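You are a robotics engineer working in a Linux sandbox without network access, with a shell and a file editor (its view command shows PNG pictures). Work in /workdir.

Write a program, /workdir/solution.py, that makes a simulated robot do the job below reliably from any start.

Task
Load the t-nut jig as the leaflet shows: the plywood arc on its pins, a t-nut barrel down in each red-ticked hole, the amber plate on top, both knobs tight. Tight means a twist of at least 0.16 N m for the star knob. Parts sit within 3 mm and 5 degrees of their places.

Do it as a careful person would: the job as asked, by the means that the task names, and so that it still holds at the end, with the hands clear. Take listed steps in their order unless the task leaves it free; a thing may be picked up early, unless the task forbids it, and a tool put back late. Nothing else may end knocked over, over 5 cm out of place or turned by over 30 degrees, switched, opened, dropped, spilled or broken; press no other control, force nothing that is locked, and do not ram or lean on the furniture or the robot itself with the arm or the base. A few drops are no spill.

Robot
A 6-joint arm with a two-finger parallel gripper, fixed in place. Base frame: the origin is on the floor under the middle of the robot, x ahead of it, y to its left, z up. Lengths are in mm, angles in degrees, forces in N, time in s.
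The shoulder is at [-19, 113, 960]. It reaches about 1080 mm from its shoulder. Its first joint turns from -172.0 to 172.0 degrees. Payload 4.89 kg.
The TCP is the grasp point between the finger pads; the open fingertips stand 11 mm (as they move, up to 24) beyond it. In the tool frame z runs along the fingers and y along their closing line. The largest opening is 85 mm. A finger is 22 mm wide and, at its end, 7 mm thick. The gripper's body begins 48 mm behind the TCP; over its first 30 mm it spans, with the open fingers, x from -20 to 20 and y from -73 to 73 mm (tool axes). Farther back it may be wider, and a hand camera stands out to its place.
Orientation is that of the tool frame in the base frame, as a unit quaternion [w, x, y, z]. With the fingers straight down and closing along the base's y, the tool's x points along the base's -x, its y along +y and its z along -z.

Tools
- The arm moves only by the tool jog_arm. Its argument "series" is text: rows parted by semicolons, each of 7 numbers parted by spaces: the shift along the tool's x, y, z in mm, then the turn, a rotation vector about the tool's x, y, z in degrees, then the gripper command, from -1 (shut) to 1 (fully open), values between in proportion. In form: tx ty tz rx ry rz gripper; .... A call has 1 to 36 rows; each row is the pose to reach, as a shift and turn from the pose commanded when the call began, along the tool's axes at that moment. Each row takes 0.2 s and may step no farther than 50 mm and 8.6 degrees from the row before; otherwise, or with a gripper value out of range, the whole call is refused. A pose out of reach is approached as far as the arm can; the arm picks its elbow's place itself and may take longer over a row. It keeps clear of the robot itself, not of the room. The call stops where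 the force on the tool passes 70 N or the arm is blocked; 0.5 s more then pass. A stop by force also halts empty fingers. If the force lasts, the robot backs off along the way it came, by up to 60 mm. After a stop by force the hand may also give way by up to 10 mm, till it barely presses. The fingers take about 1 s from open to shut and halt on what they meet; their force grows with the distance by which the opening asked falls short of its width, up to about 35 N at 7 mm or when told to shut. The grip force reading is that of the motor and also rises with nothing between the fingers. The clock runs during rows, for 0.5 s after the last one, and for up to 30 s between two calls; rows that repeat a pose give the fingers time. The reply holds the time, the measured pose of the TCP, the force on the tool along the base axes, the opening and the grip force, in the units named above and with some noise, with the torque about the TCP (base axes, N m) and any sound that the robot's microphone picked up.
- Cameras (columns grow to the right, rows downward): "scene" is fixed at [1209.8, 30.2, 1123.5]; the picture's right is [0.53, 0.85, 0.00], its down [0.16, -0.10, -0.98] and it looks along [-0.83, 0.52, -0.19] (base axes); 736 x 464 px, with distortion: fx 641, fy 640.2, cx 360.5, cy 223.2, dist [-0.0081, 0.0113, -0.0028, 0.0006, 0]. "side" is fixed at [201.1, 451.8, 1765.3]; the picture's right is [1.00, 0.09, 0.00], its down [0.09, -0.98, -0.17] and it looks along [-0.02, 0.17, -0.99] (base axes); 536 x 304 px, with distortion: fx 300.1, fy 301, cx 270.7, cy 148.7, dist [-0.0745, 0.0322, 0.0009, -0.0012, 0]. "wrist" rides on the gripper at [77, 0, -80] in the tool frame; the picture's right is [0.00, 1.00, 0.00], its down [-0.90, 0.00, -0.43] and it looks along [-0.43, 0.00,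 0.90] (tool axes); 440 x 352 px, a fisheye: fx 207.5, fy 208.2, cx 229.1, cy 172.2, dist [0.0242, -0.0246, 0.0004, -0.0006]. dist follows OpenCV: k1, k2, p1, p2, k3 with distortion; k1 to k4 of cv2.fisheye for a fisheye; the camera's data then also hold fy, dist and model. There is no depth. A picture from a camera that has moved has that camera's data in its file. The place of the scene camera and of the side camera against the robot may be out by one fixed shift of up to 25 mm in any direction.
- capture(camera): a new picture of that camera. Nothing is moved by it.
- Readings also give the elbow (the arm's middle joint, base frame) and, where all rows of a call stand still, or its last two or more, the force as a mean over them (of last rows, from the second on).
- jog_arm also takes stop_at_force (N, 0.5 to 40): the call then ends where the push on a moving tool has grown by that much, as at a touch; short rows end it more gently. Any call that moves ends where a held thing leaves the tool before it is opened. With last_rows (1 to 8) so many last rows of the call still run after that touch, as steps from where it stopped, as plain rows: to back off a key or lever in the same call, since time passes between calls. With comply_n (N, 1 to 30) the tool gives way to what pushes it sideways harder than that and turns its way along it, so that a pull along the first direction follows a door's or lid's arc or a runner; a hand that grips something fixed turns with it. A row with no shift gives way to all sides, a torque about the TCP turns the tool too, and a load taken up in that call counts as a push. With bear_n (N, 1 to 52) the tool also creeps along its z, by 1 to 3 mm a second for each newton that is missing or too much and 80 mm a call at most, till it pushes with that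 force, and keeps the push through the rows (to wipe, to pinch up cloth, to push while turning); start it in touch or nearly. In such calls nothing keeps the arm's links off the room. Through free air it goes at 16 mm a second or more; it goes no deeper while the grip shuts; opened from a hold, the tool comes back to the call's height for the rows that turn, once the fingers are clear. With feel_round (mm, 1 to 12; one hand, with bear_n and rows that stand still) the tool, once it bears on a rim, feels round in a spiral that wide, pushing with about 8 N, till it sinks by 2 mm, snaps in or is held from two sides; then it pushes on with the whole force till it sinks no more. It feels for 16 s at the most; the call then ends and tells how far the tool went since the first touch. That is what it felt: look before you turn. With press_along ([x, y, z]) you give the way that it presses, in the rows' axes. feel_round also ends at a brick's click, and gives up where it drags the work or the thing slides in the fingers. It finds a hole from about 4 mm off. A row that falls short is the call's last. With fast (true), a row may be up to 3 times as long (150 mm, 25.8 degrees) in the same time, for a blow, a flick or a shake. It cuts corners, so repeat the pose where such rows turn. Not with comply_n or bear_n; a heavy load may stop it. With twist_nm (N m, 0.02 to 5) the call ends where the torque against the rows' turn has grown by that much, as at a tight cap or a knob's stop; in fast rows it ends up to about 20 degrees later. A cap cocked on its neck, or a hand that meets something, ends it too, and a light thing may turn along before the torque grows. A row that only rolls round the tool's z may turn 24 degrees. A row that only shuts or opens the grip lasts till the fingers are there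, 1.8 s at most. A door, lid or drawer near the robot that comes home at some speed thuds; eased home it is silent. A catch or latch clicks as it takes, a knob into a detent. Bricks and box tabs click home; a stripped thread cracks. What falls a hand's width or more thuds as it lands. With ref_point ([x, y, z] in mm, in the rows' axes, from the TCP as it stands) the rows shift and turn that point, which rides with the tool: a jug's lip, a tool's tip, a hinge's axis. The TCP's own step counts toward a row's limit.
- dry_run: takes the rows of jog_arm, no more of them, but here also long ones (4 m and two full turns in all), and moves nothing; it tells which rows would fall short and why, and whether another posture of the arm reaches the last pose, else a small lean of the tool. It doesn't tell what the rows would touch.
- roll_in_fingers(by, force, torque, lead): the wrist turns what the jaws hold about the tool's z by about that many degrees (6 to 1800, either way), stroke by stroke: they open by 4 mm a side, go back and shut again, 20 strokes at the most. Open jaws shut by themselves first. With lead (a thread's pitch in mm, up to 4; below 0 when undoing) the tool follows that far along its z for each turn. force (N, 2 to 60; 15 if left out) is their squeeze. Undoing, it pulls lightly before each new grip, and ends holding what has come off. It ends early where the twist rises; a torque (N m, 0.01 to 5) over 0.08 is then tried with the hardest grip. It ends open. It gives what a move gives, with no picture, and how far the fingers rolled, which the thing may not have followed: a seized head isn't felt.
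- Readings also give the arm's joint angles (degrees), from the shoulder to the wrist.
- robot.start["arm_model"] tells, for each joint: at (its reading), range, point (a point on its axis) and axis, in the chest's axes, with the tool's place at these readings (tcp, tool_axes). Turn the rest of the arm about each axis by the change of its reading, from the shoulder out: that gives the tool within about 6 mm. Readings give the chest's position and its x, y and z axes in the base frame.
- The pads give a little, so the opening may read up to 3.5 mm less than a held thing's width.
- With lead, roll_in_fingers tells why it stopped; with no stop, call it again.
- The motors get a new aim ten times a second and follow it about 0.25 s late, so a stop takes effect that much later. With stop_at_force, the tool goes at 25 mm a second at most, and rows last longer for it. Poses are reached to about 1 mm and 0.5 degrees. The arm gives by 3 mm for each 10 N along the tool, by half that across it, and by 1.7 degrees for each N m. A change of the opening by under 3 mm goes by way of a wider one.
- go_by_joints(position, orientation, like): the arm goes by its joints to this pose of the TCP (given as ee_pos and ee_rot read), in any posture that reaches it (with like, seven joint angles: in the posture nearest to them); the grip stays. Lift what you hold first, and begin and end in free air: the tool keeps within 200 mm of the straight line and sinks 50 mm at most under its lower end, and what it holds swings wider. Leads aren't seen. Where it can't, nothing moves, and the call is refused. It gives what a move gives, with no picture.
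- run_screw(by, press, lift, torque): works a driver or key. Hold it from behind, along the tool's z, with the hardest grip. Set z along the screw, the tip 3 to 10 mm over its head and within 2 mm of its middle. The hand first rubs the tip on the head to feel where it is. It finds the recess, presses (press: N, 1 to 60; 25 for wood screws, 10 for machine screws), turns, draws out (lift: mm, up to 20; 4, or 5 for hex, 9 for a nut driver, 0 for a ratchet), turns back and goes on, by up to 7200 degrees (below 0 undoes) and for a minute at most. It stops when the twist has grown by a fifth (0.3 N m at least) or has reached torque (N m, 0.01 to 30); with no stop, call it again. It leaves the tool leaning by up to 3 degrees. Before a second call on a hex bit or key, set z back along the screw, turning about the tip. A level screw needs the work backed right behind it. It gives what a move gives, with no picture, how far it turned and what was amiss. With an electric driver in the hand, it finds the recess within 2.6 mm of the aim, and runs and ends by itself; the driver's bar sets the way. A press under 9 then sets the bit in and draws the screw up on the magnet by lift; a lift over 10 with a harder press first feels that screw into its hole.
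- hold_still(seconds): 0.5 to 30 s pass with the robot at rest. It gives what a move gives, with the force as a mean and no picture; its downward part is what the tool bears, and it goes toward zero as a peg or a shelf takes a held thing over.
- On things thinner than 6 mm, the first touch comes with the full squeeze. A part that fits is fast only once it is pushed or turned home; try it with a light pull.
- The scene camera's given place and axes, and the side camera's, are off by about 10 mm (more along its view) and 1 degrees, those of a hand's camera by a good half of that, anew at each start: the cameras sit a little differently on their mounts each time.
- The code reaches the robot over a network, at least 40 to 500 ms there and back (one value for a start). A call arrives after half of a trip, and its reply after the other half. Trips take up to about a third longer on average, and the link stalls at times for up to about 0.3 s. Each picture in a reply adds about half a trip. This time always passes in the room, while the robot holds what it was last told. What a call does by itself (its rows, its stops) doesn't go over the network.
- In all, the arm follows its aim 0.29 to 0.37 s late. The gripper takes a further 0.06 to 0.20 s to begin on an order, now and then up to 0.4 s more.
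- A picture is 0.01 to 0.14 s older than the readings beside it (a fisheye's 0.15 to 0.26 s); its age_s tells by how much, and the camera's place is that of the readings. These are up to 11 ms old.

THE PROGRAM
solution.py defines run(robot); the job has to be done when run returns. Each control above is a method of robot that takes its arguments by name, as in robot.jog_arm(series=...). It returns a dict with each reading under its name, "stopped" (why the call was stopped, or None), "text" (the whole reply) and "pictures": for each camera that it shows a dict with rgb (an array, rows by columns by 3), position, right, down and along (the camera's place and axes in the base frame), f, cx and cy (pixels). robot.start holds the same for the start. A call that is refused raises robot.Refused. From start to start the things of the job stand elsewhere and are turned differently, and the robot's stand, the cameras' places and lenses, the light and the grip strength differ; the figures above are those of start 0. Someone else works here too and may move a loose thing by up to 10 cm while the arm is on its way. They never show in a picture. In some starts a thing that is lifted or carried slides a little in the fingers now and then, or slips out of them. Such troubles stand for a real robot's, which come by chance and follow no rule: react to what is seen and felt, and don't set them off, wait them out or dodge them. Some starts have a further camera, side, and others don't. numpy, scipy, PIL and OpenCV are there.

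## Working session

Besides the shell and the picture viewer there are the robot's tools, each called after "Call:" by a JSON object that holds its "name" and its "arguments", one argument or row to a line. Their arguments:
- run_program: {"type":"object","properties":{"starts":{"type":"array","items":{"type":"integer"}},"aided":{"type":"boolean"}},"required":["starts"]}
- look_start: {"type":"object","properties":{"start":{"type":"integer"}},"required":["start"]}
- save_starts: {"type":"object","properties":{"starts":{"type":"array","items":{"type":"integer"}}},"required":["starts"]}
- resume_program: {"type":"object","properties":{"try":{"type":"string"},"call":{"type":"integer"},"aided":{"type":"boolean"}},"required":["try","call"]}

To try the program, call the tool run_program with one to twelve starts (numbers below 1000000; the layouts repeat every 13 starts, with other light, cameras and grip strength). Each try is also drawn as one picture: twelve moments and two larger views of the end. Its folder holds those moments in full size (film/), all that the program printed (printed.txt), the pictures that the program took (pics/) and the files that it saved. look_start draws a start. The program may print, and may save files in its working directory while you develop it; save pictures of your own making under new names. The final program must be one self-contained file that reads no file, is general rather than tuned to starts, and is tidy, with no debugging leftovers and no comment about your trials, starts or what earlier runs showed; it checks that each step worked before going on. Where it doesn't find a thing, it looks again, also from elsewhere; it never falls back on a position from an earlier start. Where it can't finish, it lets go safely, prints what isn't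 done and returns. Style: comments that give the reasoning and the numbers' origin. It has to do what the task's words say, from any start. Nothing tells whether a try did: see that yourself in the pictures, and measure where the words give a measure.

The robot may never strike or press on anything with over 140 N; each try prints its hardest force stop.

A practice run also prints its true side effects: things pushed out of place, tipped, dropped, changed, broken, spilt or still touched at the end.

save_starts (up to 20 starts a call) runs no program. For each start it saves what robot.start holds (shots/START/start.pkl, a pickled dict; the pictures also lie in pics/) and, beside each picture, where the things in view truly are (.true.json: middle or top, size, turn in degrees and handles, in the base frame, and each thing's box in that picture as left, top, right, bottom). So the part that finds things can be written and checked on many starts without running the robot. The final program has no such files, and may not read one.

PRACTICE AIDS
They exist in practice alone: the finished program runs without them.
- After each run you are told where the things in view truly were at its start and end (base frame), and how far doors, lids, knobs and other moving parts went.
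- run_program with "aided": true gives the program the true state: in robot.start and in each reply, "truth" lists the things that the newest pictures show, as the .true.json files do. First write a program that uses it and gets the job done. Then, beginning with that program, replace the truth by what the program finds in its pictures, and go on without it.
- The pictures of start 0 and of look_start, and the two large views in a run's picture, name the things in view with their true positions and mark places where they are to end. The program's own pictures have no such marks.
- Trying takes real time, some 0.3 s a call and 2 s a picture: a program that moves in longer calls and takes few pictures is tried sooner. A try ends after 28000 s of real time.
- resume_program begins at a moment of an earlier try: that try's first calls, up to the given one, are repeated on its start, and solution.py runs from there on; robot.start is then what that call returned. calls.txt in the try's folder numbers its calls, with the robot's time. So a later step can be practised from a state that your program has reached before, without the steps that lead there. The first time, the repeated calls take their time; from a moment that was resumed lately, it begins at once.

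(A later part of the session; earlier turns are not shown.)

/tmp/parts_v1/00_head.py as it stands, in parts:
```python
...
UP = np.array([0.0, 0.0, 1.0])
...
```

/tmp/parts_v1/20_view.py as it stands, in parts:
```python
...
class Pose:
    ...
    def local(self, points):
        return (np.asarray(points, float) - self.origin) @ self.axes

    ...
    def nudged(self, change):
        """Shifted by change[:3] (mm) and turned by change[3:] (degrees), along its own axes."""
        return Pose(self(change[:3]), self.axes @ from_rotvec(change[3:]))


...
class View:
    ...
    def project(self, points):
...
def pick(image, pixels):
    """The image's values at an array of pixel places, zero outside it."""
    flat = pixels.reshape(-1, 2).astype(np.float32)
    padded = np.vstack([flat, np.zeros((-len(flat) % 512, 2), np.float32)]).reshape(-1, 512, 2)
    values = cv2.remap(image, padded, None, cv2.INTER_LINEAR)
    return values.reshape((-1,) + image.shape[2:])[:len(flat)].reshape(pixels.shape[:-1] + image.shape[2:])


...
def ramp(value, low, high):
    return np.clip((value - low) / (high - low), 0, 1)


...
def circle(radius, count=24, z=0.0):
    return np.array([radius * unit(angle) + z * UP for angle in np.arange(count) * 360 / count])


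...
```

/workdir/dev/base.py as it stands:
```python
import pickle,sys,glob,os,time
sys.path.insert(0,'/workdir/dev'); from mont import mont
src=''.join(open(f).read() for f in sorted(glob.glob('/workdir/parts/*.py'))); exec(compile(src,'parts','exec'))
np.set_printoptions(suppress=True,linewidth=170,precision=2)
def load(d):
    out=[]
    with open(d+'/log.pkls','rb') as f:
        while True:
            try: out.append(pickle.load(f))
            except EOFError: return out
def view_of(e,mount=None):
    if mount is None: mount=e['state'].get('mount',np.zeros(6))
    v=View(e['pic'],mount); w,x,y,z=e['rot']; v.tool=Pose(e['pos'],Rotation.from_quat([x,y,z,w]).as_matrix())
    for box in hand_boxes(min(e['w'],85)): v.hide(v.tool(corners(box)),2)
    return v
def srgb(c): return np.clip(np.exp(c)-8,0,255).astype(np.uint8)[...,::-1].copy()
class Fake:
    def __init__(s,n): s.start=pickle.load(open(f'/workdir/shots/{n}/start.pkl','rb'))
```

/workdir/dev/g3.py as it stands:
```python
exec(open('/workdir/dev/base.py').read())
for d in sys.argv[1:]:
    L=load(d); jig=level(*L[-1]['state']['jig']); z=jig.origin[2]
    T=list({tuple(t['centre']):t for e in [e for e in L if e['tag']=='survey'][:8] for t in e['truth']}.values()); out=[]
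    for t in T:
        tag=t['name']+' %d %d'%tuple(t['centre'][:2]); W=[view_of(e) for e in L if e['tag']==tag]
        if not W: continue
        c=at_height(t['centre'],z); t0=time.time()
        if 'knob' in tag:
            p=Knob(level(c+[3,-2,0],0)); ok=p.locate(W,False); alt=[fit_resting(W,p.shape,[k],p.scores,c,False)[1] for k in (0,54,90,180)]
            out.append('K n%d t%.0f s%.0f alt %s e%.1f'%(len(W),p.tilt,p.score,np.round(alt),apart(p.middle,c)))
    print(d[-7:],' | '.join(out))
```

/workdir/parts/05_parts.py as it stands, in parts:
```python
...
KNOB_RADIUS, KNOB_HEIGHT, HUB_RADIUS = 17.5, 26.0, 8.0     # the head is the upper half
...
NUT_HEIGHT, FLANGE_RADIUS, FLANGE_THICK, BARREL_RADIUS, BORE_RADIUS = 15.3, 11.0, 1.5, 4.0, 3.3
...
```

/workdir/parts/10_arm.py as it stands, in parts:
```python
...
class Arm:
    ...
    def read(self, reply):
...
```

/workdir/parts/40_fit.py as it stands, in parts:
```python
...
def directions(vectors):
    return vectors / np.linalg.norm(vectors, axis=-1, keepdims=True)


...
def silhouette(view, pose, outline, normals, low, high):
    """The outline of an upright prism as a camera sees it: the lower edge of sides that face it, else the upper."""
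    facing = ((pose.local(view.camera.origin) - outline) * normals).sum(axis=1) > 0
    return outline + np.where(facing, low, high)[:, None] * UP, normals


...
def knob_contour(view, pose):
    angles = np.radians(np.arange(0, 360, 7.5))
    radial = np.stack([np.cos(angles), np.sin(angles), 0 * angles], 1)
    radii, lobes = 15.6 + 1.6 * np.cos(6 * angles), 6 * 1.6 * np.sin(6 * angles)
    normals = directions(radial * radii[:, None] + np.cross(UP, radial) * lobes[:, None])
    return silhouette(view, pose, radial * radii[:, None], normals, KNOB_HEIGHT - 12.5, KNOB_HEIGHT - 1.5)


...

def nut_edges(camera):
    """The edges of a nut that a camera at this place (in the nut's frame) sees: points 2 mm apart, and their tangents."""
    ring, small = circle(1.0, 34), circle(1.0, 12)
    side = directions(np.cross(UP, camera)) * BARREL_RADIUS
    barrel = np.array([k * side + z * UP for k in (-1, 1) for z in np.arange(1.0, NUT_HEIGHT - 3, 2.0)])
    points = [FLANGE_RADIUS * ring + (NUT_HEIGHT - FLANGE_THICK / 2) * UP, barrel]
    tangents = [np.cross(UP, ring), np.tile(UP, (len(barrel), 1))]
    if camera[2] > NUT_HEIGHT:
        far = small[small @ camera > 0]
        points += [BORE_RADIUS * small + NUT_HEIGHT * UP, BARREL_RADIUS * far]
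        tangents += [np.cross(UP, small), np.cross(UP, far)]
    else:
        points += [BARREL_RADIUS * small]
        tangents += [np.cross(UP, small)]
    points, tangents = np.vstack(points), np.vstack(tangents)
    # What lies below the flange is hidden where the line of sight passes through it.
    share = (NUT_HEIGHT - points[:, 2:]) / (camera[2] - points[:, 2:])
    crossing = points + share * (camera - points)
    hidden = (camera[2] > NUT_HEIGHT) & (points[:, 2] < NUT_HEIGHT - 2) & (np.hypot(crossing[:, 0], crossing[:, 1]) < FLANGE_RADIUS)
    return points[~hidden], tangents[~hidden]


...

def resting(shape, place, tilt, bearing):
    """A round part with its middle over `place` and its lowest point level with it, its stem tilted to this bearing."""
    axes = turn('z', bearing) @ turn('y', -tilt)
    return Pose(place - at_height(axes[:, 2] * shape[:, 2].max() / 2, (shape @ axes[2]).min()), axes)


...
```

View /workdir/v/k.png

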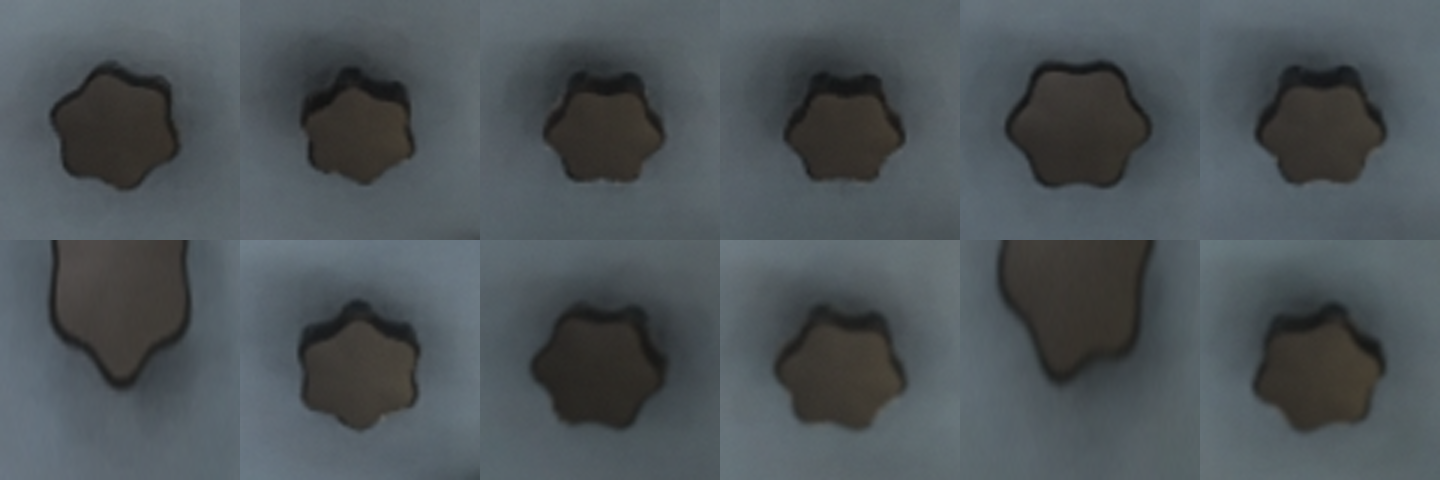

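```bash
cd /workdir; python3 - <<'E'
s=open('parts/40_fit.py').read()
a=s.index('def nut_edges'); b=s.index('def resting')
s=s[:a]+'''def stem_edges(camera, radius, length, head_radius):
    """What a camera at this place (in the part's frame) sees of a stem: points 2 mm apart, and their tangents."""
    ring = circle(1.0, int(3 * radius))
    end = ring[ring @ camera > 0] if camera[2] > length else ring
    side = directions(np.cross(UP, camera))
    flanks = [k * radius * side + z * UP for k in (-1, 1) for z in np.arange(1.0, length - 3, 2.0)]
    points, tangents = np.vstack([flanks, radius * end]), np.vstack([np.tile(UP, (len(flanks), 1)), np.cross(UP, end)])
    crossing = points + (length - points[:, 2:]) / (camera[2] - points[:, 2:]) * (camera - points)
    visible = (camera[2] < length) | (np.hypot(crossing[:, 0], crossing[:, 1]) > head_radius)
    return points[visible], tangents[visible]


def on_edges(view, pose, shifts, points, tangents):
    """For each shift of a part, the length in mm of these 2 mm pieces of its contour that lies on edges in a picture."""
    lengths = 2.0 * np.linalg.norm(np.cross(tangents, directions(pose.local(view.camera.origin))), axis=1)
    dx, dy = directions(view.project(pose(points + 0.1 * tangents)) - view.project(pose(points))).T
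    edges = view.edges(view.project(pose(points) + shifts[:, None]))
    return (edges[..., 0] * (dy * dy - dx * dx) - edges[..., 1] * 2 * dx * dy) @ lengths


def nut_scores(views, pose, shifts):
    """For each shift of a nut at this pose, how many mm of its contour a picture shows on average."""
    ring, bore, total = circle(1.0, 34), circle(1.0, 12), 0.0
    for view in views:
        camera = pose.local(view.camera.origin)
        rim = on_edges(view, pose, shifts, FLANGE_RADIUS * ring + (NUT_HEIGHT - FLANGE_THICK / 2) * UP, np.cross(UP, ring))
        # Seen from its side, both halves of the flange's rim fall on one line, which must not count twice.
        total += rim * (0.5 + 0.5 * ramp(abs(directions(camera - NUT_HEIGHT * UP)[2]), 0.05, 0.3))
        total += on_edges(view, pose, shifts, *stem_edges(camera, BARREL_RADIUS, NUT_HEIGHT, FLANGE_RADIUS))
        if camera[2] > NUT_HEIGHT:
            total += on_edges(view, pose, shifts, BORE_RADIUS * bore + NUT_HEIGHT * UP, np.cross(UP, bore))
    return total / len(views)


def knob_scores(views, pose, shifts):
    """The same for a knob, with its lobes turned as fits best."""
    heads, hub = np.zeros((6, len(shifts))), 0.0
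    for view in views:
        hub += on_edges(view, pose, shifts, *stem_edges(pose.local(view.camera.origin), HUB_RADIUS, KNOB_HEIGHT / 2, 16.0))
        for k in range(6):
            turned = pose.nudged([0, 0, 0, 0, 0, 10 * k])
            points, normals = knob_contour(view, turned)
            heads[k] += on_edges(view, turned, shifts, points, np.cross(UP, normals))
    return (heads.max(axis=0) + hub) / len(views)


'''+s[b:]
s=s.replace('''    """The outline of an upright prism as a camera sees it: the lower edge of sides that face it, else the upper."""
    facing = ((pose.local(view.camera.origin) - outline) * normals).sum(axis=1) > 0
    return outline + np.where(facing, low, high)[:, None] * UP, normals''','''    """The outline of a prism as a camera sees it: the farther edge of sides that face it, else the nearer."""
    camera = pose.local(view.camera.origin)
    facing = ((camera - outline) * normals).sum(axis=1) > 0
    return outline + np.where(facing == (camera[2] > low), low, high)[:, None] * UP, normals''')
open('parts/40_fit.py','w').write(s)
E
(time python3 dev/g3.py runs/012_start1[4-9]) & (python3 dev/g3.py runs/012_start2*); wait
```

```text
Traceback (most recent call last):
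  File "/workdir/dev/g3.py", line 10, in <module>
    p=Knob(level(c+[3,-2,0],0)); ok=p.locate(W,False); alt=[fit_resting(W,p.shape,[k],p.scores,c,False)[1] for k in (0,54,90,180)]
                                    ~~~~~~~~^^^^^^^^^
  File "parts", line 1058, in locate
  File "parts", line 809, in fit_resting
  File "parts", line 786, in knob_scores
  File "parts", line 764, in on_edges
  File "parts", line 346, in edges
  File "parts", line 360, in pick
cv2.error: OpenCV(4.12.0) /io/opencv/modules/imgproc/src/imgwarp.cpp:1703: error: (-215:Assertion failed) !_map1.empty() in function 'remap'

Traceback (most recent call last):
  File "/workdir/dev/g3.py", line 10, in <module>
    p=Knob(level(c+[3,-2,0],0)); ok=p.locate(W,False); alt=[fit_resting(W,p.shape,[k],p.scores,c,False)[1] for k in (0,54,90,180)]
                                    ~~~~~~~~^^^^^^^^^
  File "parts", line 1058, in locate
  File "parts", line 809, in fit_resting
  File "parts", line 786, in knob_scores
  File "parts", line 764, in on_edges
  File "parts", line 346, in edges
  File "parts", line 360, in pick
cv2.error: OpenCV(4.12.0) /io/opencv/modules/imgproc/src/imgwarp.cpp:1703: error: (-215:Assertion failed) !_map1.empty() in function 'remap'


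real	0m3.146s
user	0m1.165s
sys	0m1.817s
```

```bash
cd /workdir; sed -i 's/np.zeros((-len(flat) % 512, 2), np.float32)/np.zeros((512 - len(flat) % 512, 2), np.float32)/' parts/20_view.py
(time python3 dev/g3.py runs/012_start1[4-6]) & (python3 dev/g3.py runs/012_start2[0-3]); wait
```

```text
start14 K n2 t0 s74 alt [74. 64. 34. 51.] e1.1 | K n2 t0 s77 alt [77. 63. 40. 52.] e0.3
start15 K n2 t0 s72 alt [72. 65. 41. 55.] e0.4 | K n2 t0 s76 alt [76. 62. 35. 52.] e0.4
start16 K n2 t0 s78 alt [78. 66. 33. 50.] e0.3 | K n2 t0 s68 alt [68. 47. 22. 33.] e0.7
start20 K n2 t0 s81 alt [81. 66. 33. 51.] e1.1 | K n2 t0 s60 alt [60. 47. 29. 35.] e1.2
start21 K n2 t0 s73 alt [73. 58. 29. 34.] e0.6 | K n2 t0 s78 alt [78. 64. 34. 51.] e1.2
start22 K n2 t0 s76 alt [76. 52. 29. 30.] e0.6 | K n2 t0 s72 alt [72. 48. 27. 31.] e0.4
start23 K n2 t0 s72 alt [72. 57. 34. 50.] e0.4 | K n2 t0 s52 alt [52. 41. 21. 27.] e0.9
real	0m45.300s
user	0m42.127s
sys	0m2.237s
```

```bash
cd /workdir; for s in 0 1 2 7; do echo == $s; grep "< locate" runs/013_start$s/trace.txt | grep Nut | sed 's/  */ /g; s/yaw [-0-9.]* //g' | cut -c9-120 | awk '!s[$0]++' | head -24; done
```

```text
== 0
e True Nut@[-24.96 678.49 747.27]/0 s50 TRUE [-25.0, 679.0, 748.0] tilt 0 1s
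e True Nut@[112.31 858.59 747.41]/0 s53 TRUE [112.0, 859.0, 748.0] tilt 0 1s
e True Nut@[163.91 534.02 746.8 ]/63 s38 TRUE [164.0, 535.0, 747.0] tilt 62 1s
e True Nut@[164.14 533.8 746.77]/63 s32 TRUE [164.0, 535.0, 747.0] tilt 62 1s
e True Nut@[108.79 620.44 747.36]/0 s54 TRUE [108.0, 621.0, 748.0] tilt 0 1s
e True Nut@[152.22 570.29 746.8 ]/63 s28 TRUE [152.0, 571.0, 747.0] tilt 63 1s
e True Nut@[152.4 570.22 746.77]/63 s25 TRUE [152.0, 571.0, 747.0] tilt 63 1s
e True Nut@[101.97 554.43 747.53]/0 s55 TRUE [102.0, 555.0, 748.0] tilt 0 1s
e True Nut@[112.35 858.8 747.22]/0 s50 TRUE [112.0, 859.0, 748.0] tilt 0 1s
e True Nut@[152.81 570.05 746.8 ]/63 s31 TRUE [152.0, 571.0, 747.0] tilt 63 1s
e True Nut@[152.52 570.07 746.77]/63 s26 TRUE [152.0, 571.0, 747.0] tilt 63 1s
e True Nut@[163.54 534.13 746.8 ]/63 s37 TRUE [164.0, 535.0, 747.0] tilt 62 1s
e True Nut@[163.78 533.81 746.77]/63 s30 TRUE [164.0, 535.0, 747.0] tilt 62 2s
e True Nut@[108.46 619.82 747.37]/0 s56 TRUE [108.0, 620.0, 748.0] tilt 0 1s
e True Nut@[-29.79 710.22 746.8 ]/63 s22 TRUE [-31.0, 710.0, 747.0] tilt 62 1s
e True Nut@[-30.35 709.93 746.77]/63 s18 TRUE [-31.0, 710.0, 747.0] tilt 62 2s
e True Nut@[102.18 554.34 747.43]/0 s52 TRUE [102.0, 555.0, 748.0] tilt 0 1s
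e True Nut@[112.25 858.63 747.17]/0 s50 TRUE [112.0, 859.0, 748.0] tilt 0 1s
e True Nut@[163.86 533.75 746.8 ]/63 s35 TRUE [164.0, 535.0, 747.0] tilt 62 1s
e True Nut@[163.88 533.75 746.77]/63 s31 TRUE [164.0, 535.0, 747.0] tilt 62 2s
e True Nut@[108.67 619.59 747.26]/0 s54 TRUE [108.0, 620.0, 748.0] tilt 0 1s
e True Nut@[152.39 570.22 746.8 ]/63 s26 TRUE [152.0, 571.0, 747.0] tilt 63 1s
e True Nut@[152.36 570.35 746.77]/63 s26 TRUE [152.0, 571.0, 747.0] tilt 63 2s
e True Nut@[-20.09 709.06 746.8 ]/63 s16 TRUE [-31.0, 710.0, 747.0] tilt 62 1s
== 1
e True Nut@[467.29 545.77 747.04]/0 s54 TRUE [467.0, 546.0, 748.0] tilt 0 1s
e True Nut@[423.1 563.21 747.27]/0 s54 TRUE [423.0, 564.0, 748.0] tilt 0 1s
e True Nut@[470.11 421.41 746.48]/63 s34 TRUE [471.0, 422.0, 747.0] tilt 63 1s
e True Nut@[470.22 421.04 746.44]/63 s28 TRUE [471.0, 422.0, 747.0] tilt 63 1s
e True Nut@[517.13 334.9 747.09]/180 s24 TRUE [517.0, 335.0, 748.0] tilt 180 1s
e True Nut@[516.54 334.24 747.09]/180 s26 TRUE [517.0, 335.0, 748.0] tilt 180 1s
e True Nut@[512.29 504.47 746.92]/0 s52 TRUE [512.0, 505.0, 748.0] tilt 0 1s
e True Nut@[679.43 584.09 746.88]/0 s56 TRUE [680.0, 585.0, 748.0] tilt 0 1s
e True Nut@[462.58 411.45 746.48]/63 s37 TRUE [463.0, 412.0, 747.0] tilt 63 1s
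e True Nut@[462.67 411.2 746.44]/63 s30 TRUE [463.0, 412.0, 747.0] tilt 63 2s
e True Nut@[512.38 504.72 746.86]/0 s54 TRUE [512.0, 505.0, 748.0] tilt 0 1s
e True Nut@[516.93 334.98 747.09]/180 s29 TRUE [517.0, 335.0, 748.0] tilt 180 1s
e True Nut@[517.07 334.15 747.09]/180 s28 TRUE [517.0, 335.0, 748.0] tilt 180 2s
e True Nut@[467.26 545.82 747.03]/0 s54 TRUE [467.0, 546.0, 748.0] tilt 0 1s
e True Nut@[423.05 563.26 747.09]/0 s55 TRUE [423.0, 564.0, 748.0] tilt 0 1s
e True Nut@[679.42 584.42 747.2 ]/0 s56 TRUE [680.0, 585.0, 748.0] tilt 0 1s
e True Nut@[471.95 411.37 747.02]/0 s53 TRUE [472.0, 412.0, 748.0] tilt 0 1s
e True Nut@[575.16 346.05 746.48]/63 s20 TRUE [574.0, 352.0, 747.0] tilt 63 1s
e True Nut@[573.89 351.92 746.44]/63 s22 TRUE [574.0, 352.0, 747.0] tilt 63 2s
e True Nut@[575.24 309.28 747.07]/0 s57 TRUE [575.0, 309.0, 748.0] tilt 0 1s
== 2
e True Nut@[351.74 719.76 746.96]/0 s53 TRUE [352.0, 720.0, 748.0] tilt 0 1s
e True Nut@[340.69 635.44 747.22]/0 s52 TRUE [341.0, 636.0, 748.0] tilt 0 1s
e True Nut@[ 14.74 843.86 747.06]/0 s53 TRUE [15.0, 844.0, 748.0] tilt 0 1s
e True Nut@[246.75 885.54 747.13]/0 s55 TRUE [247.0, 886.0, 748.0] tilt 0 1s
e True Nut@[179.75 577.77 747.02]/0 s52 TRUE [180.0, 578.0, 748.0] tilt 0 1s
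e True Nut@[315.68 563.53 747.02]/0 s54 TRUE [316.0, 564.0, 748.0] tilt 0 1s
== 7
e True Nut@[ 96.8 665.38 747.04]/0 s47 TRUE [97.0, 666.0, 748.0] tilt 0 1s
e True Nut@[212.88 873.53 746.97]/0 s49 TRUE [213.0, 874.0, 748.0] tilt 0 1s
e True Nut@[-87.9 883.3 747.02]/0 s46 TRUE [-88.0, 884.0, 748.0] tilt 0 1s
e True Nut@[134.19 845.17 746.99]/0 s47 TRUE [134.0, 846.0, 748.0] tilt 0 1s
e True Nut@[344.7 685.88 747.1 ]/0 s48 TRUE [345.0, 687.0, 748.0] tilt 0 1s
e True Nut@[-142.09 698.5 746.83]/0 s47 TRUE [-142.0, 699.0, 748.0] tilt 0 1s
```

```bash
cd /workdir; grep -n -i -B3 -A28 "knob" dev/motion1.py | head -120; ls runs | head -30; grep -l -i "twist" runs/*/printed.txt
```

```text
002_start1
004_start0
005_start0
006_start0
007_start0
008_start0
009_start0
010_start0
011_start0
011_start1
012_start14
012_start15
012_start16
012_start17
012_start18
012_start19
012_start20
012_start21
012_start22
012_start23
012_start24
012_start25
013_start0
013_start1
013_start2
013_start7
runs/010_start0/printed.txt
```

```bash
cd /workdir; cut -c1-330 runs/010_start0/printed.txt | tail -40; grep -l roll_in dev/*.py; grep -h -B22 -A10 roll_in dev/t*.py | tail -50
```

```text
    true 11 nut left [150.0, 773.0, 774.0] 160.0 0
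    true 11 nut left [150.0, 798.0, 774.0] 40.0 0
   fine [-0.6 -0.9 -1.1] [-0.23 -0.23  0.  ] | [-0.4 -0.7 -0.5] [0.34 0.11 0.  ] | [0.1 0.1 0.5] [0.34 0.11 0.  ] | [ 0.3  0.7 -0.2] [-0.11 -0.23  0.  ]
grip [102.2 555.6 774.8] F [0.0, -0.2, -0.3] [0.01, 0.02, 0.01] w 0.2 25.4 t 95.7  []
   fine [-1.58 -0.91 -1.8 ] [0.22 0.29 0.09] | [-1.18  0.39  0.  ] [0.19 0.13 0.09] | [ 0.72 -0.31 -0.3 ] [-0.22 -0.29 -0.07] | [0.12 0.69 0.3 ] [ 0.22  0.29 -0.07]
down [195.3 751.5 796.8] F [-0.7, -1.1, 1.8] [-0.06, 0.04, 0.04] w 0.2 25.0 t 110.7  []
   fine [ 0.4 -1.4 -1.8] [ 0.11 -0.12  0.21] | [ 0.  -0.2  0. ] [-0.11  0.35 -0.25] | [ 0.2 -0.3 -0.1] [ 0.23 -0.12 -0.25] | [-0.7  0.3 -0.1] [-0.35 -0.33  0.21]
grip [300.3 565.2 761.6] F [0.0, 0.8, -0.6] [-0.01, 0.0, 0.03] w 57.9 33.8 t 126.1  []
    true 16 plate grip [300.0, 565.0, 745.0] 177.0 0
    true 17 plate lift [301.0, 565.0, 864.0] 177.0 0
   fine [ 0.7  -0.18 -1.1 ] [-0.23  0.34  0.  ] | [0.   0.52 0.3 ] [ 0.   -0.23  0.  ] | [ 0.   -0.78  0.4 ] [0.46 0.11 0.  ] | [ 0.5   0.02 -0.4 ] [ 0.   -0.23  0.  ]
    true 18 plate over [151.0, 773.0, 805.0] -180.0 0
down [149.8 772.9 805.4] F [-0.2, -0.5, 1.7] [0.03, 0.04, -0.01] w 57.9 33.0 t 142.3 stopped in row 14: the force on the tool changed by as much  []
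    true 19 plate down [150.0, 773.0, 786.0] -180.0 0
    true 20 plate left [150.0, 772.0, 786.0] 180.0 2
   fine [ 0.   0.7 -2.8] [-0.26  0.02 -0.03] | [-0.4  0.   0. ] [ 0.3  -0.12 -0.03] | [-0.3  0.1  0.1] [-0.26  0.02 -0.03] | [ 0.9 -0.3  0.1] [ 0.15 -0.06 -0.03]
grip [192.8 644.7 777.2] F [-0.1, 0.6, -0.4] [0.0, -0.01, -0.02] w 34.8 34.9 t 158.3  []
    true 21 knob lift [192.0, 646.0, 856.0] 15.0 0
   fine [-0.8   1.82 -1.3 ] [0.16 0.   0.08] | [-0.1  -0.08  0.5 ] [-0.49  0.16  0.16] | [ 0.2  -0.18 -0.3 ] [0.16 0.   0.16] | [ 0.1  -0.08 -0.2 ] [ 0.16  0.   -0.32]
    true 22 knob over [266.0, 773.0, 815.0] 60.0 0
down [266.1 773.  836.9] F [-0.8, -0.1, 1.0] [-0.02, 0.02, 0.01] w 34.8 34.6 t 170.5 stopped in row 7: the force on the tool changed by as much a []
    true 23 knob down [266.0, 773.0, 812.0] 60.0 0
real 199.42983317375183
rolled [266.  773.4 834. ] F [0.3, -1.0, -0.1] [0.04, -0.03, 0.0] w 51.6 0.0 t 240.3  []
]
fingers rolled: 1080.0
strokes: 7
    true 24 knob rolled [266.0, 773.0, 809.0] 60.0 0
rolled [266.3 773.1 831.9] F [0.2, -0.8, 0.4] [-0.01, 0.0, -0.05] w 51.6 0.1 t 308.4  []
]
fingers rolled: 900.0
strokes: 6
    true 25 knob rolled [266.0, 773.0, 805.0] -120.0 0
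rolled [266.2 772.8 832. ] F [-0.3, -0.8, -0.5] [0.0, -0.02, 0.03] w 51.6 0.0 t 353.8 the twist at the wrist rose to the torque asked for []
]
fingers rolled: 181.0
strokes: 5
stopped: the twist at the wrist rose to the torque asked for
    true 26 knob rolled [266.0, 773.0, 805.0] 62.0 0
real 365.9865074157715
dev/t1.py
    a.move(g+[0,0,850],step=20,settle=True); shot(a,'arc lift','arc')
    t=B+[0,19,0]
    a.move(t+[0,0,850],D(0)); a.move(t+[0,0,761.8+18+15+8]); fine(t+[0,0,761.8+18+15],D(0)); shot(a,'arc over','arc')
    a.ease(t+[0,0,761.8+18-1],D(0),step=2,comply_n=3,stop_at_force=12); show(a,'down'); shot(a,'arc down','arc')
    a.grip(70); a.move(a.aim+[0,0,80],step=20,settle=True); shot(a,'arc left','arc')
    for nut,yaw,(c,k) in (([-25,679],0,(0,3)),([108,621],-90,(0,1)),([102,555],0,(1,0))):
        p=np.array(nut+[0.]); a.move(p+[0,0,860],D(yaw),opening=32); a.move(p+[0,0,783]); fine(p+[0,0,775],D(yaw))
        a.grip(0); show(a,'grip'); a.move(p+[0,0,860],step=20,settle=True); shot(a,'nut lift','t-nut',p)
        h=hole(c,k); R=D(-90-22.5*c); a.move(h+[0,0,860],R); a.move(h+[0,0,775+33+10]); fine(h+[0,0,775+33+2],R); shot(a,'nut over','t-nut',h)
        a.ease(h+[0,0,775+33-12],R,step=1.5,comply_n=2,stop_at_force=8); show(a,'down'); shot(a,'nut down','t-nut',h)
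        a.grip(30); a.move(a.aim+[0,0,60],step=20,settle=True); shot(a,'nut left','t-nut',h)
    p=np.array([301,565,0.]); a.move(p+[0,0,870],D(-3),opening=72); a.move(p+[0,0,769.5]); fine(p+[0,0,761.5],D(-3)); a.grip(0); show(a,'grip'); shot(a,'plate grip','plate')
    a.move(p+[0,0,880],step=20,settle=True); shot(a,'plate lift','plate')
    t=B+[0,12,0]; a.move(t+[0,0,880],D(0)); a.move(t+[0,0,761.5+60+11]); fine(t+[0,0,761.5+63],D(0)); shot(a,'plate over','plate')
    a.ease(t+[0,0,761.5+33],D(0),step=2,comply_n=3,stop_at_force=12); show(a,'down'); shot(a,'plate down','plate')
    a.grip(70); a.move(a.aim+[0,0,80],step=20,settle=True); shot(a,'plate left','plate')
    p=np.array([192,645,0.]); a.move(p+[0,0,880],D(-135),opening=48); a.move(p+[0,0,785]); fine(p+[0,0,777],D(-135)); a.grip(0); show(a,'grip')
    a.move(p+[0,0,880],step=20,settle=True); shot(a,'knob lift','knob',p)
    t=B+[116,12,0]; a.move(t+[0,0,880],D(-90)); a.move(t+[0,0,777+60+11]); fine(t+[0,0,777+63],D(-90)); shot(a,'knob over','knob',t)
    a.ease(t+[0,0,777+45],D(-90),step=1.5,comply_n=3,stop_at_force=8); show(a,'down'); shot(a,'knob down','knob',t)
    print('real',time.time()-T)
    for k in range(5):
        r=a.read(robot.roll_in_fingers(by=1800,force=20,torque=0.3,lead=1.25)); show(a,'rolled'); print(r['text'].split('chest axes')[1][52:]); shot(a,'knob rolled','knob',t)
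        if r['stopped']: break
    print('real',time.time()-T)
```

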